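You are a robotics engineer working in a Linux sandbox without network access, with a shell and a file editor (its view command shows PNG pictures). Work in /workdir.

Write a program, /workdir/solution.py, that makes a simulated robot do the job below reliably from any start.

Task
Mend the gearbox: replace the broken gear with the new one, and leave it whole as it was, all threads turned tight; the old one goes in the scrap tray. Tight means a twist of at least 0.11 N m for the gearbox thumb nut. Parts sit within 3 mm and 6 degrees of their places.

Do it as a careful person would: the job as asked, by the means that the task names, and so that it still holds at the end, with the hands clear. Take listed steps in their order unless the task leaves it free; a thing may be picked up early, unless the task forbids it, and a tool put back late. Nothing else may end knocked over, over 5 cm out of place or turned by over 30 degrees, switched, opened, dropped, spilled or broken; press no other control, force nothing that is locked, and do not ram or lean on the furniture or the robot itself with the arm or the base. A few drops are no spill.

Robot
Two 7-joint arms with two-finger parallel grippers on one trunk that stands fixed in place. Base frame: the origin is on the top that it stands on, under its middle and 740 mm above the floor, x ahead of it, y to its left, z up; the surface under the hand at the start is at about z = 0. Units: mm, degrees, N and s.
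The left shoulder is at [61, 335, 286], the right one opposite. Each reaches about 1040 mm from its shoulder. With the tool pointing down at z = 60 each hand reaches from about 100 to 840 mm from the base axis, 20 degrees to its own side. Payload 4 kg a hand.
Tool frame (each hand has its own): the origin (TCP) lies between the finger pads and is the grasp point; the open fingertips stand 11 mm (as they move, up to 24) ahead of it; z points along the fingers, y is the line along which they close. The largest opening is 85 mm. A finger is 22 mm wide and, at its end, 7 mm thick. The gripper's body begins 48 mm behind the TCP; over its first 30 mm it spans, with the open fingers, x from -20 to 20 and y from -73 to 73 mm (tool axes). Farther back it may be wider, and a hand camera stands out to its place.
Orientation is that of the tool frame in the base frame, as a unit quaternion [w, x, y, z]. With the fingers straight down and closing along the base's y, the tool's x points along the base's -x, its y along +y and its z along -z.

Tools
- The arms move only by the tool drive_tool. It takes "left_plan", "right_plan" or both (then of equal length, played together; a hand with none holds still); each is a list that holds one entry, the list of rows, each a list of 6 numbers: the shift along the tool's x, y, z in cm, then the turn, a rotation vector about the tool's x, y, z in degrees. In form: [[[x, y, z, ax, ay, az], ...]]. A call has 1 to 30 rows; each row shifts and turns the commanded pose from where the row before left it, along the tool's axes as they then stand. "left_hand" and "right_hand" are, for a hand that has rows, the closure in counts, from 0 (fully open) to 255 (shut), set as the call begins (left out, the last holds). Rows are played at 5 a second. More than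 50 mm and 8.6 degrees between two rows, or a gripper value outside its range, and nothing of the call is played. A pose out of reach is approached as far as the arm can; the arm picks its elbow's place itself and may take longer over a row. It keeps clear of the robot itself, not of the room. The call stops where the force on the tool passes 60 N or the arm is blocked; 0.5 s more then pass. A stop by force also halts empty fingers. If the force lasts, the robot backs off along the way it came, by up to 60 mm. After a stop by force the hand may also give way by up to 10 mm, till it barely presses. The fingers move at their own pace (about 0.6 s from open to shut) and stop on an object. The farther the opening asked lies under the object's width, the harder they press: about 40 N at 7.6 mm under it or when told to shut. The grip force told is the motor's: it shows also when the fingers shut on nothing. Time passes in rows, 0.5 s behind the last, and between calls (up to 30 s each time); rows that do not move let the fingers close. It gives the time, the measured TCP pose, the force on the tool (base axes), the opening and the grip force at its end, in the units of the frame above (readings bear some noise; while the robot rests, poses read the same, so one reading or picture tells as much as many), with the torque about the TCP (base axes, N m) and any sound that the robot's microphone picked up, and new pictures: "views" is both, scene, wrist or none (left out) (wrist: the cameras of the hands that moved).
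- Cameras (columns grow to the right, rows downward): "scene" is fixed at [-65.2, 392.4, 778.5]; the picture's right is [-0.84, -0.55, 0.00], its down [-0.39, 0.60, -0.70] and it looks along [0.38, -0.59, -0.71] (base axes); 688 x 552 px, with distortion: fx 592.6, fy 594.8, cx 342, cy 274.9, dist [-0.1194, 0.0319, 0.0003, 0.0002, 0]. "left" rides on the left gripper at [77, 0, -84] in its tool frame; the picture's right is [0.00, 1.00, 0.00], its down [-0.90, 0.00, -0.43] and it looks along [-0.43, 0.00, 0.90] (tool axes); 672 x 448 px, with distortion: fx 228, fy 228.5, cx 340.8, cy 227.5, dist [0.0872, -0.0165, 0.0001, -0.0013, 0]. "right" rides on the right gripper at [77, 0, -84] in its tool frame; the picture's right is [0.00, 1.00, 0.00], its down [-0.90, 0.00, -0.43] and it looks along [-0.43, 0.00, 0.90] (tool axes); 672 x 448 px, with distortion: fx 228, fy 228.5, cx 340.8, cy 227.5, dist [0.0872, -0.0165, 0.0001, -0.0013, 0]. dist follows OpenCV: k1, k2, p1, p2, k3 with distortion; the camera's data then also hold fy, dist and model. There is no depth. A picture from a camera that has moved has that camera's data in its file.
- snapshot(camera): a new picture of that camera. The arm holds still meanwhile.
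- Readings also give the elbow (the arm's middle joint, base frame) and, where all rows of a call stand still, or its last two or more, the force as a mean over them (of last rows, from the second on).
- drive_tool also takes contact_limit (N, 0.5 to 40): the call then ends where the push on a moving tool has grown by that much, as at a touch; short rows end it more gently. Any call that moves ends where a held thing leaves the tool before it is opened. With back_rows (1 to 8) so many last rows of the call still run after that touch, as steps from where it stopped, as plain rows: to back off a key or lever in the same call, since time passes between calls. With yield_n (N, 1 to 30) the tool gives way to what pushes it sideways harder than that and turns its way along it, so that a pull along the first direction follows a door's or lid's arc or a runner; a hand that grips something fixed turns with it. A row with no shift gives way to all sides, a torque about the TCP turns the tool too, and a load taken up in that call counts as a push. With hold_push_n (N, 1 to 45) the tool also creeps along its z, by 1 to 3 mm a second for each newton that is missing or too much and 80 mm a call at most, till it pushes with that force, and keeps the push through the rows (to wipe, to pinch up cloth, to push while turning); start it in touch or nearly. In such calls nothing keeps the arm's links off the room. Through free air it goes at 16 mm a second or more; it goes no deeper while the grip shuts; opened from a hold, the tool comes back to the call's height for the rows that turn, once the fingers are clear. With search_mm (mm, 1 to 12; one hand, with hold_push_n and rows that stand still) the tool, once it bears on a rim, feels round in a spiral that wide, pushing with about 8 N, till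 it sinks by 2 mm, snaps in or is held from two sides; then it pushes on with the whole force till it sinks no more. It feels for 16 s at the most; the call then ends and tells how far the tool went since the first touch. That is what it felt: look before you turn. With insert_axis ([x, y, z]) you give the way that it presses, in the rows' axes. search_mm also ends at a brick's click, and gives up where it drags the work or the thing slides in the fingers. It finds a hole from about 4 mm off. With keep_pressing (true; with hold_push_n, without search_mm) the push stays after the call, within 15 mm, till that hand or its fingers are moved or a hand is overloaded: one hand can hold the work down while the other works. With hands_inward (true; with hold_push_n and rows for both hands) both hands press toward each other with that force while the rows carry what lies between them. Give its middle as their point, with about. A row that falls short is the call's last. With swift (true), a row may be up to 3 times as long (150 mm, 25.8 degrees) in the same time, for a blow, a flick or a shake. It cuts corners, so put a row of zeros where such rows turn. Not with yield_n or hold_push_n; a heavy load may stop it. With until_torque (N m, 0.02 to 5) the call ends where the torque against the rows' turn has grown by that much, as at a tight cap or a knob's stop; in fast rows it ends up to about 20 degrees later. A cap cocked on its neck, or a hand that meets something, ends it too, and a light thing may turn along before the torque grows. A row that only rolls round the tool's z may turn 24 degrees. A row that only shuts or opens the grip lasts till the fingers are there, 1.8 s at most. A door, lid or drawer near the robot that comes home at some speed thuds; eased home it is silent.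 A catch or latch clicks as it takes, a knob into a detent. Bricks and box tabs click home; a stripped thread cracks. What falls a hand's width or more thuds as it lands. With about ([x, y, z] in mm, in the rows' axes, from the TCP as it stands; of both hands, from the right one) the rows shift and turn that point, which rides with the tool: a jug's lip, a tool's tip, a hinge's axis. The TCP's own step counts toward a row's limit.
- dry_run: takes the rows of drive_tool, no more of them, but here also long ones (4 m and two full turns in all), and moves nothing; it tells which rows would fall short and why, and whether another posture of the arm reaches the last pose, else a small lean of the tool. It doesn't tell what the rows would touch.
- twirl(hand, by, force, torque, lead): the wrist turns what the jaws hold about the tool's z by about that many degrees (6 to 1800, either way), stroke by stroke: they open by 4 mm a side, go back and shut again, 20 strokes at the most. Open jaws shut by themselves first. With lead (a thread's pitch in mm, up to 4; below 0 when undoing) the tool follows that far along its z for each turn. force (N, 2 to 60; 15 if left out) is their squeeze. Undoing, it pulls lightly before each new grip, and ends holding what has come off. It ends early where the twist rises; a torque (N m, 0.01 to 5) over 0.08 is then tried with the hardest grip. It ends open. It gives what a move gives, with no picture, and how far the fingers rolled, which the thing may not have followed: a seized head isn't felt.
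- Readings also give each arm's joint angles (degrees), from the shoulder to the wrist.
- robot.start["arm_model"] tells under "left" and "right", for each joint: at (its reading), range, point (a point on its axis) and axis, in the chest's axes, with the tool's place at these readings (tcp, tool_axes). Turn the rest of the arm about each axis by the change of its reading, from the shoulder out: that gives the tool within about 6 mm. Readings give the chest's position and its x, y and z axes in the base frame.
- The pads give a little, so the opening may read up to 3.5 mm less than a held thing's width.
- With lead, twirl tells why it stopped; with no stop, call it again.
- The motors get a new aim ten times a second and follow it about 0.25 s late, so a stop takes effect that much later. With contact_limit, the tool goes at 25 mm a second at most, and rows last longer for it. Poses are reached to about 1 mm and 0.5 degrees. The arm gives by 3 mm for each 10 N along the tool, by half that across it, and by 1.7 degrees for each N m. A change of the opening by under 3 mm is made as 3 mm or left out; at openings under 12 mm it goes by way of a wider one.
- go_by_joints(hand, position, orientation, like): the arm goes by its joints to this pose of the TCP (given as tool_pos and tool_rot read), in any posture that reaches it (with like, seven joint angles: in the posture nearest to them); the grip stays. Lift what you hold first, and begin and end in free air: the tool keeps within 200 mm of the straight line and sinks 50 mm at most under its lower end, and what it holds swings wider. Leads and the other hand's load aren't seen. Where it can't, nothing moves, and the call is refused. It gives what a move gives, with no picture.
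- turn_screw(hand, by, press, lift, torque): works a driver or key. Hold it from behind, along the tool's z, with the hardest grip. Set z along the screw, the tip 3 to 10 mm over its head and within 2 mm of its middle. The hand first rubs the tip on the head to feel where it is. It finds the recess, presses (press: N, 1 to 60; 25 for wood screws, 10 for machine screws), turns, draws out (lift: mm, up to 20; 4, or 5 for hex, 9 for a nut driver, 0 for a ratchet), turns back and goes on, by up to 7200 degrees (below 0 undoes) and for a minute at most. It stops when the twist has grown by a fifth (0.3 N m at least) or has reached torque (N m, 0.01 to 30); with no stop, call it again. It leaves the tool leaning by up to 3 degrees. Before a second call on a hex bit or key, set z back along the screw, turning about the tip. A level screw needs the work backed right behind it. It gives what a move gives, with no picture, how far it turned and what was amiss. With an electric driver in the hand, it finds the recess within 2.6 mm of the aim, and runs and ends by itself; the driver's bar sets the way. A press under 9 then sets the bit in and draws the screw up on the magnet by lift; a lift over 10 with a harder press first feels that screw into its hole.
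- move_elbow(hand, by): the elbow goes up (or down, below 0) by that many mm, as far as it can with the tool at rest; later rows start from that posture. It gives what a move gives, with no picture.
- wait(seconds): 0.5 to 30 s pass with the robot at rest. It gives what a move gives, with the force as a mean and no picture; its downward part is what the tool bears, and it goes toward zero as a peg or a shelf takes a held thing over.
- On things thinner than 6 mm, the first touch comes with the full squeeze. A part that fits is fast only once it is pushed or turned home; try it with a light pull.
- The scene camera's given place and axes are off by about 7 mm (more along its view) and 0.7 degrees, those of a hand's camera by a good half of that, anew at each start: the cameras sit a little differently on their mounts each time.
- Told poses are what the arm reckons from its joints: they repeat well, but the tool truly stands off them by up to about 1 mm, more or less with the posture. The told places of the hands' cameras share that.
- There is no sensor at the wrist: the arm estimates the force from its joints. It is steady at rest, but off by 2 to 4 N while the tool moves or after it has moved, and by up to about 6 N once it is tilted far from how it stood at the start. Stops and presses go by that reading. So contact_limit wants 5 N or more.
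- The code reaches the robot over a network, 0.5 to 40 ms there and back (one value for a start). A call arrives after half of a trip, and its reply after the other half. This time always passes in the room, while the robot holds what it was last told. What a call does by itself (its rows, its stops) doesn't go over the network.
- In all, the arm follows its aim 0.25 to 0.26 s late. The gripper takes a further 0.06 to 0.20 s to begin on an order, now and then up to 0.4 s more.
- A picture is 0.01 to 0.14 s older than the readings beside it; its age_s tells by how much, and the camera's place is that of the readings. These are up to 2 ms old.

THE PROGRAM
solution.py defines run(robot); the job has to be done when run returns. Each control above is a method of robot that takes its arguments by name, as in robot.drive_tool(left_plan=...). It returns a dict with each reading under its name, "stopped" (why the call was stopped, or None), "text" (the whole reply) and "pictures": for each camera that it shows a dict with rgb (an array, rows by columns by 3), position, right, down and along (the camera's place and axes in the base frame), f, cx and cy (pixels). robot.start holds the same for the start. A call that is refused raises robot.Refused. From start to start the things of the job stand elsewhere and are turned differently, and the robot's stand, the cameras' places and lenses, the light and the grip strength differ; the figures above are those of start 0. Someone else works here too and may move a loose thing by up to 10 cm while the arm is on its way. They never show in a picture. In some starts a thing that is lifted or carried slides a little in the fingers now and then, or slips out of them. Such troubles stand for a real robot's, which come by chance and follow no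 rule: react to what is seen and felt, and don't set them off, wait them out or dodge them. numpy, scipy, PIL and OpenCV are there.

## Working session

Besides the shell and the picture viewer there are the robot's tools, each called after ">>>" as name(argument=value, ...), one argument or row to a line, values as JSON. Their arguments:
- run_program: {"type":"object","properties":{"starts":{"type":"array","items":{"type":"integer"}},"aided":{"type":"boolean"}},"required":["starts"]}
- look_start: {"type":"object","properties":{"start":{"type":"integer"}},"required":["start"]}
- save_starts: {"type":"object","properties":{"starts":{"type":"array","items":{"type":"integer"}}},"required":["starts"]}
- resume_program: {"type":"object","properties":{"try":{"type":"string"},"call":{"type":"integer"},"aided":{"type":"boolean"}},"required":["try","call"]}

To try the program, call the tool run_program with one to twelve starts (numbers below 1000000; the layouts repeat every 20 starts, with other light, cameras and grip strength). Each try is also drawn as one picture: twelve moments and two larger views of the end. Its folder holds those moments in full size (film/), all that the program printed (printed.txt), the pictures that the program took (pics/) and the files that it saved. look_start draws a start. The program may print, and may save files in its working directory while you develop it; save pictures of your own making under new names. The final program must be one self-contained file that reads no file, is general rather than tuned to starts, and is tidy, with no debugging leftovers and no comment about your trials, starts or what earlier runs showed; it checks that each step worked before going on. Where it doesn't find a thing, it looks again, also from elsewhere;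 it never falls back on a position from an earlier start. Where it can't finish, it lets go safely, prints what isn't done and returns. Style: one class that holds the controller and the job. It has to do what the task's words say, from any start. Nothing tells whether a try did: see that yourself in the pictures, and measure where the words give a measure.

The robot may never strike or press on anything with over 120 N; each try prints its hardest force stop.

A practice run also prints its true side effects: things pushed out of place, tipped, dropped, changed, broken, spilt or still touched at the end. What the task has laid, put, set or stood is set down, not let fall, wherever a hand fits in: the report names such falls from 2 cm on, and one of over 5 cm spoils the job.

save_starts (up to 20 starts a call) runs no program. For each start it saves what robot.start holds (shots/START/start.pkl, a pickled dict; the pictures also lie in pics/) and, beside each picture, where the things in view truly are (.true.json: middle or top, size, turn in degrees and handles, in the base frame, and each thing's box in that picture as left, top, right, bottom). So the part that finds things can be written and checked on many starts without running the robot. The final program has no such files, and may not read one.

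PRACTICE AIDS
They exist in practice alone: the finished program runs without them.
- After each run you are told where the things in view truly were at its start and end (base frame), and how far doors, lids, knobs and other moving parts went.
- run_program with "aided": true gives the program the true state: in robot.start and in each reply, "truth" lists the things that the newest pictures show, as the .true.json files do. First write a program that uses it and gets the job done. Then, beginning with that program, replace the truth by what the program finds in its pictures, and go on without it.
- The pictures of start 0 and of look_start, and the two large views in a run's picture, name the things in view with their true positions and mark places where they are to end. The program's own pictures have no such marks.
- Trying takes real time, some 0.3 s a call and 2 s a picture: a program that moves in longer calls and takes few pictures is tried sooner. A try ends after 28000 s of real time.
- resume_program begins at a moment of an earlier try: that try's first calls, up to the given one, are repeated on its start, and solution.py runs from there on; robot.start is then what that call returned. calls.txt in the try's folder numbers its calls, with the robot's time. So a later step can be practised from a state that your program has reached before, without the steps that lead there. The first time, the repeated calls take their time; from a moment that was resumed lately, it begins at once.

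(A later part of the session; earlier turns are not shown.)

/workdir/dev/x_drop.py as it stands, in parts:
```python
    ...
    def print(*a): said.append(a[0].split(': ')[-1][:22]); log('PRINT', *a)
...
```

```bash
cd /workdir; sed -n 305,316p dev/part_job.py; for s in 2 6 13; do echo "== $s"; grep -n "FAIL" runs/036_start$s/printed.txt | cut -c1-400; n=$(grep -n "DROP" runs/036_start$s/log.txt | tail -1 | cut -d: -f1); sed -n "$n,\$p" runs/036_start$s/log.txt | grep -v "fit \|snap\|spot" | head -60 | cut -c1-230; done
```

```text
        return self.look()

    def views_from(self, stations):
        """A view from each (place, z, aside) that the hand can get to."""
        for station in stations:
            with suppress(RuntimeError):
                yield self.look_at(*station)

    def overviews(self):
        """Views that between them show all of the table."""
        for hand in sorted(SIDE, key=lambda hand: hand != self.hand):
            self.use(hand)
== 2
7:[1863] FAIL mount yellow gear landed ['[417  37  40] t41'] ['the hand did not get w', 'the place is out of re', 'the hand did not get w', 'the place is out of re', 'the hand did not get w', 'the hand did not get w', 'the place is out of re', 'the place is out of re', 'the hand did not get w', 'the hand did not get w', 'the hand did not get w', 'the hand did not get w', 'the hand did not get w', 
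DROP yellow gear [402.8  49.5 132. ]
#751 1287.8 move r 2 [398.8  10.  140.1] y-90.2 t0 F [ 0.  -0.6 -0.7] w 41.3 el636 {'right_hand': 133} 
#752 1288.9 move r 1 [398.8  10.2 139.8] y-90.2 t0 F [ 0.2 -2.  -0.1] w 0.0 el636 {'right_hand': 255} 
PRINT yellow gear: it slipped out of the fingers
#753 1290.7 reset_ r 6 [398.9  10.1 320.2] y-90.2 t0 F [ 0.8 -0.5  0.5] w 84.7 el670 {'right_hand': 0} 
#754 1296.1 reset_ r 0 [ 280.3 -169.9  320.3] y0.0 t0 F [-0.5 -0.1  1.4] w 84.7 el705  
#757 1299.5 move r 14 [398.8  10.5 160.8] y15.1 t0 F [-0.9 -2.   2.7] w 84.7 el643 {'right_hand': 0} 
#761 1306.0 move r 29 [398.8   9.9 161.5] y164.6 t0 F [ 0.2 -1.1  1.1] w 84.7 el618 {'right_hand': 0} 
#765 1309.7 move r 15 [399.3  10.6 161.9] y-89.8 t0 F [-0.3 -1.4  1.3] w 84.7 el641 {'right_hand': 0} 
   > inspect yellow gear [417.1  37.1  40.3] h19.0 t43 TRUE [416.0, 37.0, 40.0] y-79.0 t42 cpu 7.8
#769 1323.2 move r 27 [416.8  37.2 162. ] y74.9 t0 F [ 0.1 -2.6  2.1] w 84.7 el553 {'right_hand': 0} 
#773 1326.5 move r 13 [417.   37.4 162. ] y165.3 t0 F [-0.9 -1.7  0.5] w 84.7 el600 {'right_hand': 0} 
#777 1329.5 move r 11 [416.7  36.7 161.6] y-120.0 t0 F [-0.3 -0.7  2.3] w 84.7 el621 {'right_hand': 0} 
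   > inspect yellow gear [416.8  37.1  39.8] h19.0 t41 TRUE [416.0, 37.0, 40.0] y-79.0 t42 cpu 7.1
#781 1344.4 move r 26 [454.3  33.4 169. ] y89.3 t41 F [1.7 0.  0.6] w 34.3 el439 {'right_hand': 153} 
#782 1348.1 touch r 16 [453.8  33.3  90.3] y89.3 t41 F [2.6 0.  2.5] w 34.3 el410 {'contact_limit': 10} 
#784 1350.4 touch r 8 [437.6  33.3  72.4] y89.6 t41 F [ 2.5 -0.2  1.8] w 34.3 el426 {'contact_limit': 10} 
#785 1352.1 settle r 6 [438.   33.8  72.6] y89.6 t41 F [ 2.9 -0.6 -0.5] w 34.3 el425  
#786 1352.8 move r 1 [436.8  34.4  71. ] y89.6 t40 F [ 2.  -1.   0.9] w 34.3 el428  
#787 1353.5 move r 1 [438.3  32.7  72.3] y89.8 t40 F [1.7 0.2 1.2] w 34.3 el425  
#788 1354.3 move r 1 [437.8  34.   72.7] y89.9 t41 F [ 2.  -0.4  2.1] w 34.3 el425  
PRINT yellow gear: the hand did not get where it should
#789 1356.4 reset_ r 9 [434.4  32.6 201. ] y89.0 t43 F [ 1.  -1.8 -0.7] w 85.2 el455 {'right_hand': 0}  right hand out of reach, approached as far as the arm can: row 6 (row 6: joint 6 at its end (1 is at the shoulder); short by 2
#791 1362.9 move r 30 [ 329.3 -169.5  330. ] y-90.2 t0 F [ 1.5  0.3 -0.6] w 85.2 el687  
#792 1369.1 reset_ r 0 [ 280.1 -170.2  320. ] y0.2 t0 F [ 1.5 -1.2 -0.7] w 85.2 el705  
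#795 1373.1 move r 17 [417.1  37.   98.9] y14.9 t0 F [-0.8 -3.9  1.3] w 85.2 el607 {'right_hand': 0} 
#799 1379.6 move r 29 [417.4  36.8 100.3] y164.9 t0 F [-0.1 -2.1  1.7] w 85.2 el567 {'right_hand': 0} 
#803 1383.3 move r 15 [417.8  37.   99.7] y-89.8 t0 F [ 0.  -1.6  1. ] w 85.2 el602 {'right_hand': 0} 
   > inspect yellow gear [417.1  36.9  39.6] h66.2 t42 TRUE [416.0, 37.0, 40.0] y-79.0 t42 cpu 9.4
#806 dry right hand would fall short: row 11 (row 11: joint 6 at its end (1 is at the shoulder); short by 5.0 mm and 2.0 degrees; no clear posture reaches the last pose from here; it does with the tool turned 
PRINT yellow gear: the place is out of reach
#807 1394.7 reset_ r 8 [417.4  36.4 320. ] y-89.8 t0 F [-0.9 -0.5  0.4] w 85.2 el652 {'right_hand': 0} 
#808 1399.9 reset_ r 0 [ 280.3 -170.5  320.2] y-0.2 t0 F [ 0.8 -0.7  3. ] w 85.2 el705  
#811 1404.0 move r 17 [417.1  36.6  99.4] y14.9 t0 F [-0.8 -1.6  1.6] w 85.2 el608 {'right_hand': 0} 
#815 1410.5 move r 29 [416.6  36.7 100.1] y164.9 t0 F [-0.5 -0.5  1.8] w 85.2 el568 {'right_hand': 0} 
#819 1414.3 move r 15 [417.1  36.9  99.4] y-89.8 t0 F [ 0.1 -1.5  1.9] w 85.2 el603 {'right_hand': 0} 
   > inspect yellow gear [416.9  37.   40.1] h66.6 t42 TRUE [416.0, 37.0, 40.0] y-79.0 t42 cpu 9.9
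#823 1429.2 move r 18 [456.9  36.2 175.1] y-0.5 t41 F [ 1.7 -0.9  0.6] w 34.3 el433 {'right_hand': 153} 
#824 1429.9 touch r 17 [456.8  36.2 174.9] y-1.1 t41 F [ 1.8 -1.4  0.2] w 34.3 el435 {'contact_limit': 10}  right hand out of reach, approached as far as the arm can: row 1 (row 1: joint 6 at its end (1 is at the shoulder); short 
#826 1432.2 touch r 8 [437.9  36.9 153. ] y-1.1 t41 F [ 2.9 -0.5  3.1] w 34.3 el452 {'contact_limit': 10} 
#827 1433.9 settle r 6 [437.3  36.2 152.5] y-1.0 t41 F [ 3.1 -0.6  0.8] w 34.3 el453  
#828 1435.0 move r 3 [441.1  41.6  74.7] y-1.0 t41 F [ 1.6 -0.9  2.1] w 34.3 el415  
#829 1435.7 move r 1 [444.3  36.5  77.4] y-0.4 t41 F [0.2 0.  0.9] w 34.3 el409  
#830 1436.9 move r 1 [441.1  40.1  76.3] y0.5 t41 F [-0.2 -0.9  0.9] w 34.3 el408  row 1 (right hand): the arm was blocked (forearm on something outside); the com
PRINT yellow gear: the hand did not get where it should
#831 1438.7 reset_ r 9 [439.   39.9 204.9] y0.5 t41 F [2.7 0.  0.1] w 84.7 el454 {'right_hand': 0}  right hand out of reach, approached as far as the arm can: row 5 (row 5: joint 6 at its end (1 is at the shoulder); short by 6.0 m
#833 1443.0 move r 19 [ 329.4 -170.8  329.9] y-90.3 t1 F [-0.5  0.9  0.7] w 84.7 el707  
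#834 1448.0 reset_ r 0 [ 279.5 -170.1  320.4] y-0.1 t0 F [0.8 0.2 2.5] w 84.7 el705  
#837 1452.0 move r 17 [416.9  37.2  99.9] y14.9 t0 F [ 0.2 -2.1  3. ] w 84.7 el608 {'right_hand': 0} 
#841 1458.5 move r 29 [416.7  36.6 100.7] y164.9 t0 F [ 0.5 -1.2  1.8] w 84.7 el568 {'right_hand': 0} 
#845 1462.3 move r 15 [416.9  36.6 100.1] y-89.8 t0 F [ 0.8 -1.6  1.7] w 84.7 el602 {'right_hand': 0} 
   > inspect yellow gear [417.1  36.9  40.1] h18.9 t43 TRUE [416.0, 37.0, 40.0] y-79.0 t42 cpu 9.9
#848 dry right hand would fall short: row 11 (row 11: joint 6 at its end (1 is at the shoulder); short by 5.0 mm and 2.0 degrees; no clear posture reaches the last pose from here; it does with the tool turned 
PRINT yellow gear: the place is out of reach
#849 1474.2 reset_ r 8 [416.8  36.9 320.7] y-90.0 t0 F [ 1.  -1.5  0.8] w 84.7 el652 {'right_hand': 0} 
#850 1479.5 reset_ r 0 [ 279.9 -170.4  320.2] y0.1 t0 F [1.4 1.  0.9] w 84.7 el705  
#853 1483.5 move r 17 [416.6  37.   99.8] y14.9 t0 F [-0.6 -2.4  0.5] w 84.7 el608 {'right_hand': 0} 
#857 1490.0 move r 29 [416.5  36.9 100.3] y164.8 t0 F [-0.9 -0.2  2.8] w 84.7 el568 {'right_hand': 0} 
#861 1493.7 move r 15 [417.3  36.9 100.4] y-90.0 t0 F [ 0.7 -0.5  0.9] w 84.7 el602 {'right_hand': 0} 
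   > inspect yellow gear [417.   36.9  40.1] h19.0 t42 TRUE [416.0, 37.0, 40.0] y-79.0 t42 cpu 9.9
== 6
2:[775] FAIL strip near nut landed ['[468 172   6] t180'] ['it has to be set down ', 'the hand did not get w', 'the place is out of re', 'the hand did not get w', 'the hand did not get w', 'the place is out of re', 'the hand did not get w', 'the hand did not get w', 'the hand did not get w', 'the place is out of re', 'the hand did not get w', 'the place is out of re', 'the hand did not get w', '',
DROP near nut [425.2 155.2  74.1]
#141 255.2 move r 2 [430.7 166.6  73.5] y-75.6 t0 F [-0.5  0.7 -1.8] w 47.1 el502 {'right_hand': 113} 
#142 256.6 move r 1 [431.  166.5  73.5] y-75.5 t0 F [-0.7  0.7 -1.2] w 0.0 el502 {'right_hand': 255} 
PRINT near nut: it slipped out of the fingers
#143 259.0 reset_ r 9 [431.3 166.3 319.9] y-75.0 t0 F [-1.2  0.  -1. ] w 85.1 el554 {'right_hand': 0} 
#144 264.9 reset_ r 0 [ 280.1 -169.3  319.9] y-0.2 t0 F [-1.7  1.6 -0.7] w 85.1 el705  
#147 270.0 move r 22 [431.  166.5 102.6] y15.1 t0 F [-0.8  0.8 -2. ] w 85.1 el540 {'right_hand': 0} 
#151 276.5 move r 29 [430.5 166.7 103.3] y164.7 t0 F [-0.4  0.8 -1.7] w 85.1 el516 {'right_hand': 0} 
#155 280.2 move r 15 [430.7 166.2 103.3] y-89.8 t0 F [ 0.4  2.2 -1.4] w 85.1 el539 {'right_hand': 0} 
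   > inspect near nut [468.  171.7   5.9] h0.5 t180 TRUE [467.0, 173.0, 6.0] y-21.0 t180 cpu 5.0
#159 288.6 move r 15 [468.4 171.8  80.5] y15.2 t0 F [-1.9  0.5  0.9] w 85.1 el508 {'right_hand': 0} 
#163 295.1 move r 29 [468.1 171.4  79.5] y165.1 t0 F [-1.2  0.2 -0.9] w 85.1 el487 {'right_hand': 0} 
#167 298.8 move r 15 [467.9 172.2  82.8] y-89.7 t0 F [-0.6 -0.1 -1.8] w 85.1 el507 {'right_hand': 0} 
   > inspect near nut [467.9 171.7   5.9] h-0.6 t180 TRUE [467.0, 173.0, 6.0] y-21.0 t180 cpu 8.0
#171 310.7 move r 17 [444.2 171.5  74.7] y0.0 t33 F [-1.3 -0.3 -0.7] w 39.5 el546 {'right_hand': 135} 
#172 312.2 touch r 5 [444.2 171.8  53.3] y0.0 t33 F [ 0.  -0.7  1.2] w 39.5 el533 {'contact_limit': 10} 
#174 314.5 touch r 8 [461.2 172.   28.1] y0.0 t33 F [-1.5  1.2  0.2] w 39.5 el513 {'contact_limit': 10} 
#175 316.2 settle r 6 [462.1 171.6  28.4] y0.0 t33 F [-1.  -0.9 -2.2] w 39.9 el515  
#176 317.3 close_ r 1 [462.  171.7  28.6] y0.0 t33 F [-0.6  1.  -0.1] w 22.4 el515 {'right_hand': 255} 
PRINT near nut: it has to be set down and taken anew
#179 319.6 move r 7 [461.9 171.7  77.3] y-0.1 t33 F [-1.1 -0.4 -0.1] w 22.4 el544  
#180 326.1 move r 24 [254.5 174.6  71. ] y-90.0 t55 F [-0.2 -0.2  0.8] w 22.4 el443  
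#181 330.6 touch r 21 [254.  175.   22.3] y-89.7 t55 F [ 0.9 -1.3  1.6] w 22.4 el380 {'contact_limit': 7} row 20 (right hand): CONTACT; the
#182 332.4 releas r 1 [255.4 174.5  23.4] y-89.7 t55 F [ 0.  -1.3 -0.4] w 40.7 el381 {'right_hand': 134} 
#183 335.1 reset_ r 10 [254.4 175.  320.5] y-89.9 t55 F [-0.2 -0.9 -0.1] w 85.1 el666 {'right_hand': 0} 
#184 340.0 reset_ r 0 [ 280.  -169.9  319.7] y-0.1 t0 F [-2.1 -0.2  0.3] w 85.1 el705  
#187 345.3 move r 23 [253.6 197.7  79.2] y14.7 t0 F [-1.9 -1.2 -2.5] w 85.1 el569 {'right_hand': 0} 
#191 351.8 move r 29 [253.9 197.2  80.1] y164.7 t0 F [-2.8 -3.  -2. ] w 85.1 el541 {'right_hand': 0} 
#195 355.5 move r 15 [254.3 197.7  79.7] y-90.1 t0 F [-1.3  0.6 -1.4] w 85.1 el570 {'right_hand': 0} 
   > inspect near nut [259.  195.4  11.9] h104.7 t89 TRUE [258.0, 196.0, 11.0] y-179.0 t90 cpu 8.2
#199 365.6 move r 7 [257.5 219.5  75. ] y-87.0 t30 F [-2.5  0.2 -1.2] w 40.3 el350 {'right_hand': 135} 
#200 366.4 move r 1 [257.  218.4  75.2] y-87.1 t30 F [-2.5  0.1 -1. ] w 40.3 el358 {'right_hand': 135} 
#201 367.1 move r 1 [257.7 217.5  74.7] y-87.1 t31 F [-2.2  0.4 -1.6] w 40.3 el352 {'right_hand': 135} 
PRINT near nut: the hand did not get where it should
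#202 368.5 reset_ r 9 [257.3 215.1 101.5] y-87.1 t30 F [-2.5  0.8 -0.3] w 85.1 el376 {'right_hand': 0}  right hand out of reach, approached as far as the arm can: row 2 (row 2: joint 6 at its end (1 is at the shoulder); short by 2
#204 374.9 move r 27 [ 328.8 -170.1  329.9] y-90.2 t0 F [-0.9  0.  -1.5] w 85.1 el707  
#205 379.9 reset_ r 0 [ 279.9 -170.   320.5] y0.2 t0 F [-0.2  1.5 -2.2] w 85.1 el705  
#208 384.9 move r 22 [258.9 196.2  79.5] y14.9 t0 F [ 1.4 -1.3 -0.8] w 85.1 el569 {'right_hand': 0} 
#212 391.4 move r 29 [259.2 195.5  79.9] y165.1 t0 F [-1.9 -0.3 -0.1] w 85.1 el541 {'right_hand': 0} 
#216 395.1 move r 15 [259.  195.9  80. ] y-89.8 t0 F [ 2.2 -0.3 -0.3] w 85.1 el570 {'right_hand': 0} 
   > inspect near nut [258.9 195.9  12. ] h93.6 t85 TRUE [258.0, 196.0, 11.0] y-179.0 t90 cpu 8.2
#219 dry right hand would fall short: row 8 (row 8: joint 6 at its end (1 is at the shoulder); short by 1.0 mm and 3.0 degrees; no clear posture reaches the last pose from here; it does with the tool turned by
PRINT near nut: the place is out of reach
#220 405.2 reset_ r 8 [259.2 195.2 320.6] y-90.0 t0 F [-1.2 -0.2 -2.2] w 85.1 el624 {'right_hand': 0} 
#221 411.8 reset_ r 0 [ 279.8 -170.6  320.1] y-0.0 t0 F [-1.7 -0.1 -1.5] w 85.1 el705  
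#224 416.9 move r 22 [259.  195.8  79.7] y15.2 t0 F [-1.5 -0.8 -1.2] w 85.1 el570 {'right_hand': 0} 
#228 423.4 move r 29 [258.7 196.   79.7] y164.8 t0 F [-1.5  1.2 -2.1] w 85.1 el540 {'right_hand': 0} 
#232 427.1 move r 15 [259.1 196.4  80.6] y-90.0 t0 F [-3.   1.  -0.6] w 85.1 el570 {'right_hand': 0} 
   > inspect near nut [258.9 195.7  11.8] h104.3 t86 TRUE [258.0, 196.0, 11.0] y-179.0 t90 cpu 8.1
#236 437.1 move r 7 [257.5 219.7  75.3] y-86.9 t30 F [-2.1  0.1 -1.1] w 40.3 el349 {'right_hand': 135} 
#237 437.9 move r 1 [257.9 218.4  74.7] y-87.0 t30 F [-1.4  0.3 -1. ] w 40.3 el355 {'right_hand': 135} 
#238 438.6 move r 1 [256.9 218.8  74.6] y-87.0 t31 F [-1.5  1.3 -1.6] w 40.3 el346 {'right_hand': 135} 
PRINT near nut: the hand did not get where it should
#239 439.5 reset_ r 9 [256.3 215.7 102.3] y-86.9 t30 F [-1.9 -0.7 -0.3] w 85.1 el376 {'right_hand': 0}  right hand out of reach, approached as far as the arm can: row 2 (row 2: joint 6 at its end (1 is at the shoulder); short by 2
#241 445.8 move r 27 [ 331.6 -170.3  329.4] y-89.8 t0 F [-0.6  0.9 -1.2] w 85.1 el707  
#242 450.8 reset_ r 0 [ 279.7 -170.3  320.1] y-0.1 t0 F [ 0.  -1.  -2.4] w 85.1 el705  
#245 455.8 move r 22 [258.3 195.9  79.7] y14.8 t0 F [-0.3  0.8 -1.3] w 85.1 el570 {'right_hand': 0} 
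#249 462.3 move r 29 [258.5 195.1  80. ] y164.8 t0 F [-2.9  0.2 -1.8] w 85.1 el541 {'right_hand': 0} 
#253 466.0 move r 15 [258.9 195.1  80.4] y-90.0 t0 F [ 0.5 -1.2 -1.7] w 85.1 el570 {'right_hand': 0} 
   > inspect near nut [259.  195.6  12. ] h107.5 t86 TRUE [258.0, 196.0, 11.0] y-179.0 t90 cpu 8.2
== 13
1:[556] FAIL strip handwheel landed ['[ 96 -69  11] t180'] ['it has to be set down ', 'it has to be set down ', 'the place is out of re', 'the place is out of re', 'the place is out of re', 'the place is out of re', 'the place is out of re', 'the place is out of re', 'the place is out of re', 'the place is out of re', 'the place is out of re', 'the place is out of re', 'the place is out of re', ''
DROP handwheel [331.4  54.8 119.1]
#63 80.8 move r 2 [318.2  88.1 114.2] y-89.8 t0 F [0.3 1.  0.2] w 73.6 el624 {'right_hand': 36} 
#64 82.1 move r 1 [317.8  88.4 114. ] y-89.8 t0 F [-0.2  0.7  0.4] w 0.0 el624 {'right_hand': 255} 
PRINT handwheel: it slipped out of the fingers
#65 84.2 reset_ r 7 [318.1  87.7 320.5] y-89.8 t0 F [ 0.8  1.4 -1.5] w 84.8 el667 {'right_hand': 0} 
#66 90.4 reset_ r 0 [ 280.1 -170.3  320. ] y-0.1 t0 F [ 0.2  2.3 -1.2] w 84.8 el705  
#69 94.9 move r 16 [317.8  87.8 144.9] y14.9 t0 F [-0.4  0.9  0.1] w 84.8 el633 {'right_hand': 0} 
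#73 101.4 move r 29 [318.2  87.4 145.1] y164.9 t0 F [ 0.6  1.6 -0.8] w 84.8 el609 {'right_hand': 0} 
#77 105.1 move r 15 [318.2  87.8 144.8] y-89.7 t0 F [ 1.3  0.2 -1.7] w 84.8 el633 {'right_hand': 0} 
   > inspect handwheel None TRUE [96.0, -69.0, 11.0] y136.0 t180 cpu 0.4
#81 109.5 move r 15 [318.   88.1 144. ] y14.9 t0 F [ 0.8  0.7 -0.7] w 84.8 el633 {'right_hand': 0} 
#85 116.0 move r 29 [317.6  88.3 144.5] y164.9 t0 F [ 2.1  2.5 -1. ] w 84.8 el609 {'right_hand': 0} 
#89 119.7 move r 15 [318.1  88.  144.2] y-89.8 t0 F [ 0.1  0.6 -0.8] w 84.8 el632 {'right_hand': 0} 
   > inspect handwheel None TRUE [96.0, -69.0, 11.0] y136.0 t180 cpu 0.4
#93 120.7 move r 1 [317.2  88.4 152.4] y-89.9 t0 F [ 1.2  1.7 -0.6] w 84.8 el635  
#94 122.0 move r 4 [317.7  87.8 220.7] y-90.0 t0 F [ 0.3  0.5 -1.5] w 84.8 el653 {'right_hand': 0} 
#98 129.0 move r 19 [ 94.  -72.1  79.8] y45.0 t0 F [1.  1.8 0.1] w 84.8 el680 {'right_hand': 0} 
#102 135.7 move r 30 [ 93.6 -71.8  80.5] y-174.0 t0 F [-0.4  1.7 -1. ] w 84.8 el665 {'right_hand': 0} 
#103 137.6 move r 7 [ 94.3 -72.1  79.8] y135.0 t0 F [ 0.7  1.8 -1.4] w 84.8 el646 {'right_hand': 0} 
#107 141.2 move r 15 [ 94.  -71.9  80.1] y-120.1 t0 F [-0.8  0.9 -0.5] w 84.8 el675 {'right_hand': 0} 
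   > inspect handwheel [ 95.7 -68.7  11.1] h-43.0 t180 TRUE [96.0, -69.0, 11.0] y136.0 t180 cpu 7.2
#111 149.1 move r 2 [102.7 -65.5  72.3] y-108.4 t0 F [ 0.   0.7 -0.9] w 62.0 el672 {'right_hand': 69} 
#112 150.4 touch r 4 [102.3 -65.9  54.9] y-108.6 t0 F [ 0.6  1.9 -1.1] w 62.0 el663 {'contact_limit': 10} 
#114 152.7 touch r 8 [102.6 -66.3  24.7] y-108.6 t0 F [ 0.   0.9 -0.6] w 62.0 el644 {'contact_limit': 10} 
#115 154.4 settle r 6 [102.  -66.2  25.5] y-108.7 t0 F [ 0.4  2.8 -0.8] w 62.0 el644  
#116 155.9 close_ r 1 [102.  -66.2  25.6] y-108.7 t0 F [ 0.6  2.5 -0.3] w 47.6 el644 {'right_hand': 255} 
PRINT handwheel: it has to be set down and taken anew
#119 158.0 move r 6 [102.2 -66.4  73.8] y-108.7 t0 F [0.6 1.8 0.4] w 47.6 el672  
#120 162.7 move r 21 [274.  197.9  78.9] y-60.1 t33 F [-0.4  1.1  0.4] w 47.6 el434  
#121 167.2 touch r 21 [274.2 197.7  31.5] y-60.1 t33 F [ 0.1  0.9 -0.5] w 47.6 el411 {'contact_limit': 7} row 20 (right hand): CONTACT; the
#122 168.3 releas r 1 [274.1 197.8  31.5] y-60.1 t33 F [ 0.1  0.9 -0.3] w 65.6 el411 {'right_hand': 58} 
#123 170.0 reset_ r 10 [274.3 198.  187.9] y-60.1 t33 F [ 0.5  0.9 -0.6] w 85.2 el475 {'right_hand': 0}  right hand out of reach, approached as far as the arm can: row 6 (row 6: the arm would meet the other arm; short by 17.0 mm a
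#125 175.6 move r 25 [ 330.1 -170.2  331. ] y-90.2 t0 F [ 0.1  1.5 -0.8] w 85.2 el707  
#126 180.6 reset_ r 0 [ 280.1 -169.9  319.8] y-0.2 t0 F [ 0.4  0.9 -1.6] w 85.2 el705  
#129 185.7 move r 22 [280.  187.8  79.7] y14.9 t0 F [ 1.   0.8 -2. ] w 85.2 el570 {'right_hand': 0} 
#133 192.2 move r 29 [280.2 187.4  80.4] y164.8 t0 F [0.1 0.6 0.1] w 85.2 el540 {'right_hand': 0} 
#137 195.8 move r 15 [279.5 187.2  80.6] y-90.2 t0 F [ 1.1  0.8 -1.5] w 85.2 el570 {'right_hand': 0} 
   > inspect handwheel [279.4 189.3  11.1] h-53.6 t180 TRUE [280.0, 189.0, 11.0] y-173.0 t180 cpu 6.5
#141 206.2 move r 17 [302.1 189.3  74.7] y180.0 t33 F [ 0.7  2.3 -2. ] w 62.4 el460 {'right_hand': 69} 
#142 207.7 touch r 5 [302.  189.4  53.1] y180.0 t33 F [ 0.3  1.2 -1.8] w 62.4 el448 {'contact_limit': 10} 
#144 209.9 touch r 8 [284.5 189.3  27.1] y180.0 t33 F [ 0.6  0.8 -1.8] w 62.4 el443 {'contact_limit': 10} 
#145 211.6 settle r 6 [284.7 189.3  27.9] y179.9 t33 F [-0.7  1.4 -1.4] w 62.4 el444  
#146 213.2 close_ r 1 [284.7 189.3  27.9] y179.9 t33 F [-0.6  1.6 -1.2] w 47.6 el444 {'right_hand': 255} 
PRINT handwheel: it has to be set down and taken anew
#149 215.3 move r 6 [284.7 189.5  75.5] y180.0 t33 F [ 0.9  0.9 -2. ] w 47.6 el471  
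#150 219.7 move r 18 [268.2 175.8  78.2] y-135.0 t55 F [ 0.2  1.3 -0.3] w 47.6 el552  
#151 224.2 touch r 21 [268.3 176.3  29.1] y-135.0 t55 F [ 0.5  0.6 -0.3] w 47.6 el505 {'contact_limit': 7} row 20 (right hand): CONTACT; the
#152 225.1 releas r 1 [268.6 175.5  29.1] y-135.0 t55 F [-0.2  1.  -0.3] w 65.6 el505 {'right_hand': 58} 
#153 227.6 reset_ r 10 [267.8 175.9 320. ] y-134.6 t55 F [ 1.2  2.3 -0.8] w 85.2 el648 {'right_hand': 0} 
#154 234.7 reset_ r 0 [ 279.8 -169.1  320.2] y-0.2 t0 F [-0.3  1.1 -0.3] w 85.2 el705  
#157 239.8 move r 22 [279.6 188.5  81.7] y15.1 t0 F [ 1.   1.2 -0.9] w 85.2 el570 {'right_hand': 0} 
#161 246.3 move r 29 [280.6 188.3  82.5] y164.9 t0 F [-0.5  0.9 -0.8] w 85.2 el542 {'right_hand': 0} 
#165 249.9 move r 15 [279.4 188.7  82.4] y-89.9 t0 F [ 0.9  3.  -0.6] w 85.2 el570 {'right_hand': 0} 
   > inspect handwheel [279.4 188.   23.2] h135.4 t90 TRUE [280.0, 188.0, 24.0] y-44.0 t90 cpu 6.4
#168 dry right hand would fall short: row 7 (row 7: joint 6 at its end (1 is at the shoulder); short by 1.0 mm and 4.0 degrees; no clear posture reaches the last pose from here; it does with the tool turned by
PRINT handwheel: the place is out of reach
#169 258.2 reset_ r 8 [279.6 187.8 319.8] y-90.1 t0 F [ 0.9  1.2 -1.9] w 85.2 el624 {'right_hand': 0} 
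#170 264.7 reset_ r 0 [ 279.7 -170.6  319.8] y-0.1 t0 F [ 0.8  2.  -0.2] w 85.2 el705  
#173 269.7 move r 22 [279.4 187.7  82.2] y15.1 t0 F [-0.5  1.7 -0.2] w 85.2 el571 {'right_hand': 0} 
#177 276.1 move r 29 [279.2 188.   83.2] y165.1 t0 F [-0.3  2.3 -0.9] w 85.2 el543 {'right_hand': 0} 
```

```bash
cd /workdir; grep -c "out of reach" runs/027*/log.txt runs/028*/log.txt; grep -h "out of reach" runs/027*/log.txt runs/028*/log.txt | cut -c1-260 | head; grep -h "free_spots" runs/028*/log.txt | awk '{$1="";$2=""; print}' | cut -c1-60 | sort | uniq | head -80; ls runs/036_start11 | grep -v "v_\|state"; grep -n "force on the tool\|blocked" runs/036_start11/log.txt | head -5 | cut -c1-260
```

```text
runs/027_start21/log.txt:0
runs/027_start23/log.txt:0
runs/027_start24/log.txt:0
runs/027_start25/log.txt:0
runs/027_start27/log.txt:0
runs/027_start28/log.txt:0
runs/027_start30/log.txt:0
runs/027_start31/log.txt:3
runs/027_start32/log.txt:0
runs/027_start33/log.txt:0
runs/027_start34/log.txt:0
runs/027_start35/log.txt:19
runs/028_start34/log.txt:0
runs/028_start42/log.txt:0
runs/028_start43/log.txt:0
runs/028_start44/log.txt:0
runs/028_start49/log.txt:0
runs/028_start51/log.txt:0
runs/028_start53/log.txt:0
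runs/028_start55/log.txt:0
#210 372.8 move r 6 [447.6 195.1 314.9] y-90.2 t0 F [1.4 1.8 0. ] w 85.3   right hand out of reach, approached as far as the arm can: row 6 (row 6: joint 4, 6 at its end (1 is at the shoulder); short by 16.0 mm and 0.0 degrees)
#211 373.5 move r 1 [447.3 195.3 315.2] y-90.2 t0 F [ 2.   1.5 -1. ] w 85.3   right hand out of reach, approached as far as the arm can: row 1 (row 1: joint 4, 6 at its end (1 is at the shoulder); short by 14.0 mm and 0.0 degrees)
#212 374.2 move r 1 [447.1 195.2 315.9] y-90.2 t0 F [ 1.3  2.3 -0.7] w 85.3   right hand out of reach, approached as far as the arm can: row 1 (row 1: joint 4, 6 at its end (1 is at the shoulder); short by 14.0 mm and 0.0 degrees)
#245 432.9 move l 6 [ 272.8 -312.4  265.6] y90.0 t0 F [1.2 0.4 0.5] w 85.2   left hand out of reach, approached as far as the arm can: row 5 (row 5: joint 4 at its end (1 is at the shoulder); short by 30.0 mm and 0.0 degrees)
#246 433.6 move l 2 [ 273.  -311.8  270.7] y90.0 t1 F [-0.3  1.8 -0.4] w 85.2   left hand out of reach, approached as far as the arm can: row 1 (row 1: joint 4 at its end (1 is at the shoulder); short by 27.0 mm and 0.0 degrees)
#247 434.4 move l 2 [ 272.9 -310.3  273.7] y90.0 t1 F [ 1.3  0.1 -0.7] w 85.2   left hand out of reach, approached as far as the arm can: row 1 (row 1: joint 4 at its end (1 is at the shoulder); short by 26.0 mm and 0.0 degrees)
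#248 435.1 move l 2 [ 272.8 -310.   277.8] y90.0 t1 F [ 0.5  0.5 -0.3] w 85.2   left hand out of reach, approached as far as the arm can: row 1 (row 1: joint 4 at its end (1 is at the shoulder); short by 24.0 mm and 0.0 degrees)
#249 435.9 move l 2 [ 272.3 -309.2  281.9] y90.0 t1 F [ 0.4  0.3 -0.8] w 85.2   left hand out of reach, approached as far as the arm can: row 1 (row 1: joint 4 at its end (1 is at the shoulder); short by 22.0 mm and 0.0 degrees)
#250 436.6 move l 2 [ 271.5 -308.3  285.9] y90.0 t1 F [-0.3  0.5 -0.1] w 85.2   left hand out of reach, approached as far as the arm can: row 1 (row 1: joint 4 at its end (1 is at the shoulder); short by 20.0 mm and 0.0 degrees)
#251 437.3 move l 2 [ 272.1 -307.4  289.6] y90.0 t1 F [-0.8  0.5  0.5] w 85.2   left hand out of reach, approached as far as the arm can: row 1 (row 1: joint 4 at its end (1 is at the shoulder); short by 18.0 mm and 0.0 degrees)
  far nut [ 135. -105. 0.] h90.0 t0 cpu 0.0
  far nut [ 277.5 -167.5 0. ] h90.1 t0 cpu 0.1
  far nut [ 292.5 -192.5 0. ] h89.7 t0 cpu 0.0
  far nut [ 327.5 -217.5 0. ] h90.1 t0 cpu 0.0
  far nut [ 327.5 -267.5 0. ] h89.8 t0 cpu 0.0
  far nut [ 387.5 -242.5 0. ] h89.9 t0 cpu 0.0
  far nut [ 387.5 -292.5 0. ] h89.6 t0 cpu 0.0
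  far nut [147.5 -97.5 0. ] h90.2 t0 cpu 0.1
  handwheel [ 340. -237.5 0. ] h90.2 t0 cpu 0.0
  handwheel [170. -70. 0.] h89.7 t0 cpu 0.0
  handwheel [170. 75. 0.] h90.0 t0 cpu 0.0
  handwheel [257.5 202.5 0. ] h89.7 t0 cpu 0.0
  handwheel [272.5 72.5 0. ] h89.9 t0 cpu 0.1
  handwheel [277.5 187.5 0. ] h90.1 t0 cpu 0.0
  handwheel [290. 105. 0.] h90.1 t0 cpu 0.0
  handwheel [320. 77.5 0. ] h89.8 t0 cpu 0.1
  handwheel [370. 105. 0.] h89.6 t0 cpu 0.0
  near nut [195. -10. 0.] h89.6 t0 cpu 0.0
  near nut [247.5 185. 0. ] h89.7 t0 cpu 0.1
  near nut [285. 172.5 0. ] h90.2 t0 cpu 0.1
  near nut [335. 125. 0.] h89.9 t0 cpu 0.1
  near nut [352.5 155. 0. ] h90.1 t0 cpu 0.1
  near nut [360. 195. 0.] h90.1 t0 cpu 0.1
  near nut [400. 92.5 0. ] h89.8 t0 cpu 0.1
  near nut [430. 192.5 0. ] h90.0 t0 cpu 0.1
  top plate [ 280. -192.5 0. ] h89.9 t0 cpu 0.2
  top plate [150. 102.5 0. ] h119.7 t0 cpu 0.2
  top plate [150. 102.5 0. ] h119.7 t0 cpu 0.3
  top plate [172.5 40. 0. ] h89.7 t0 cpu 0.2
  top plate [200. 0. 0.] h120.1 t0 cpu 0.2
  top plate [207.5 -60. 0. ] h29.8 t0 cpu 0.2
  top plate [222.5 30. 0. ] h90.2 t0 cpu 0.2
  top plate [222.5 30. 0. ] h90.2 t0 cpu 0.3
  top plate [250. -2.5 0. ] h120.1 t0 cpu 0.2
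  top plate [275. 0. 0.] h89.6 t0 cpu 0.2
  top plate [275. 202.5 0. ] h150.0 t0 cpu 0.2
  yellow gear [ 180. -127.5 0. ] h89.6 t0 cpu 0.0
  yellow gear [ 295. -345. 0.] h89.8 t0 cpu 0.1
  yellow gear [ 327.5 -237.5 0. ] h90.1 t0 cpu 0.0
  yellow gear [ 327.5 -270. 0. ] h89.7 t0 cpu 0.1
  yellow gear [ 330. -270. 0.] h89.7 t0 cpu 0.0
  yellow gear [ 400. -260. 0.] h90.1 t0 cpu 0.0
  yellow gear [ 427.5 -282.5 0. ] h90.2 t0 cpu 0.0
  yellow gear [410. 170. 0.] h89.9 t0 cpu 0.0
  yellow gear [517.5 205. 0. ] h90.0 t0 cpu 0.0
calls.txt
film
film.png
log.txt
pics
printed.txt
solution.py
404:#445 804.8 move l 27 [564.5 109.1 161.3] y-171.1 t9 F [-2.  -2.1  1. ] w 85.3 el620 {'left_hand': 0} row 27 (left hand): the force on the tool passed its limit at 60 N (the reading
412:#454 827.3 move l 26 [565.3 105.7 170.5] y-173.3 t8 F [-1.9  1.1 -1.4] w 85.3 el620 {'left_hand': 0} row 26 (left hand): the force on the tool passed its limit at 60 N (the reading
420:#463 849.8 move l 27 [564.7 109.4 163.3] y-171.1 t8 F [-0.2 -0.1 -1.2] w 85.3 el619 {'left_hand': 0} row 27 (left hand): the force on the tool passed its limit at 60 N (the reading
428:#472 872.6 move l 27 [564.3 104.4 166.5] y-173.4 t7 F [-1.6  0.6  0. ] w 85.3 el618 {'left_hand': 0} row 27 (left hand): the force on the tool passed its limit at 60 N (the reading
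436:#481 895.2 move l 27 [564.1 106.2 164.4] y-172.9 t7 F [ 0.4 -1.4  0. ] w 85.3 el616 {'left_hand': 0} row 27 (left hand): the force on the tool passed its limit at 64 N (the reading
```

```bash
cd /workdir; sed -n 380,406p runs/036_start11/log.txt | cut -c1-250; python3 -c "
from PIL import Image
im=Image.open('runs/036_start11/film.png'); print(im.size)"
```

```text
#420 snap 57
   > spot broken gear 0.41 [174.8 -86.9  18.3] h-165.9 t129 cpu 26.0
   > inspect broken gear [174.8 -86.9  18.3] h-165.9 t129 TRUE [175.0, -87.0, 17.0] y-44.0 t130 cpu 26.4
#423 759.7 move l 1 [173.7 -86.8  86.4] y59.9 t0 F [ 0.1 -1.7 -0.4] w 85.3 el636  
#424 763.8 move l 18 [167.1 -88.6  86. ] y-168.3 t0 F [-0.5 -1.7 -2.1] w 78.3 el627 {'left_hand': 20} 
#425 765.3 touch l 5 [167.3 -88.6  63.6] y-168.4 t0 F [-2.2 -0.1  0.3] w 78.3 el617 {'contact_limit': 10} 
#426 snap 58
     fit pick_up 0.36 [174.7 -86.6  18.3] h-166.1 t129
#427 767.5 touch l 8 [166.8 -88.6  34.1] y-168.5 t0 F [-2.6  1.6  0.4] w 78.3 el602 {'contact_limit': 10} 
#428 769.2 settle l 6 [166.7 -89.   34.4] y-168.2 t0 F [ 0.1  1.  -1.3] w 78.3 el602  
#429 770.9 close_ l 1 [166.9 -89.   34.4] y-168.2 t0 F [-0.2  1.3 -1. ] w 55.6 el602 {'left_hand': 255} 
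PRINT broken gear: it has to be set down and taken anew
   > free_spots broken gear [600.  137.5   0. ] h89.5 t0 cpu 0.1
#432 772.7 move l 6 [166.4 -88.3  82. ] y-168.2 t0 F [-0.5  0.3 -3. ] w 55.6 el626  
#433 779.5 move l 30 [591.7 153.4  85. ] y119.9 t40 F [ 3.1  0.7 -0.3] w 55.6 el561  
#434 780.6 move l 2 [591.  153.4  82.1] y120.1 t55 F [ 3.3 -2.  -0.5] w 55.6 el432  
#435 785.0 touch l 21 [591.3 153.4  33.9] y120.1 t55 F [ 1.9 -2.1  1.2] w 55.6 el378 {'contact_limit': 7} row 19 (left hand): CONTACT; the 
#436 786.1 releas l 1 [591.3 153.4  33.8] y120.1 t55 F [ 2.  -2.6  1.1] w 73.5 el378 {'left_hand': 34} 
#437 788.6 reset_ l 10 [590.8 153.7 320.1] y120.0 t55 F [ 2.  -1.7 -0.9] w 85.3 el644 {'left_hand': 0} 
#438 792.8 reset_ l 0 [279.9 169.8 320.3] y0.2 t0 F [-0.5 -0.3 -0.3] w 85.3 el705  
#441 797.8 move l 22 [ 215.7 -209.9  128.3] y89.8 t0 F [-1.   1.2 -1.5] w 85.3 el593 {'left_hand': 0} 
#442 snap 59
   > spot scrap tray 0.67 [ 217.3 -209.5   12. ] h74.1 t0 cpu 0.8
   > inspect scrap tray [ 217.3 -209.5   12. ] h74.1 t0 TRUE [217.0, -211.0, 12.0] y-105.0 t0 cpu 1.0
#445 804.8 move l 27 [564.5 109.1 161.3] y-171.1 t9 F [-2.  -2.1  1. ] w 85.3 el620 {'left_hand': 0} row 27 (left hand): the force on the tool passed its limit at 60 N (the reading
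PRINT broken gear: the hand did not get where it should
#446 806.5 reset_ l 6 [563.6 108.8 310.8] y-171.0 t6 F [-22.5  -0.1 -11.3] w 85.3 el643 {'left_hand': 0} 
(1280, 1000)
```

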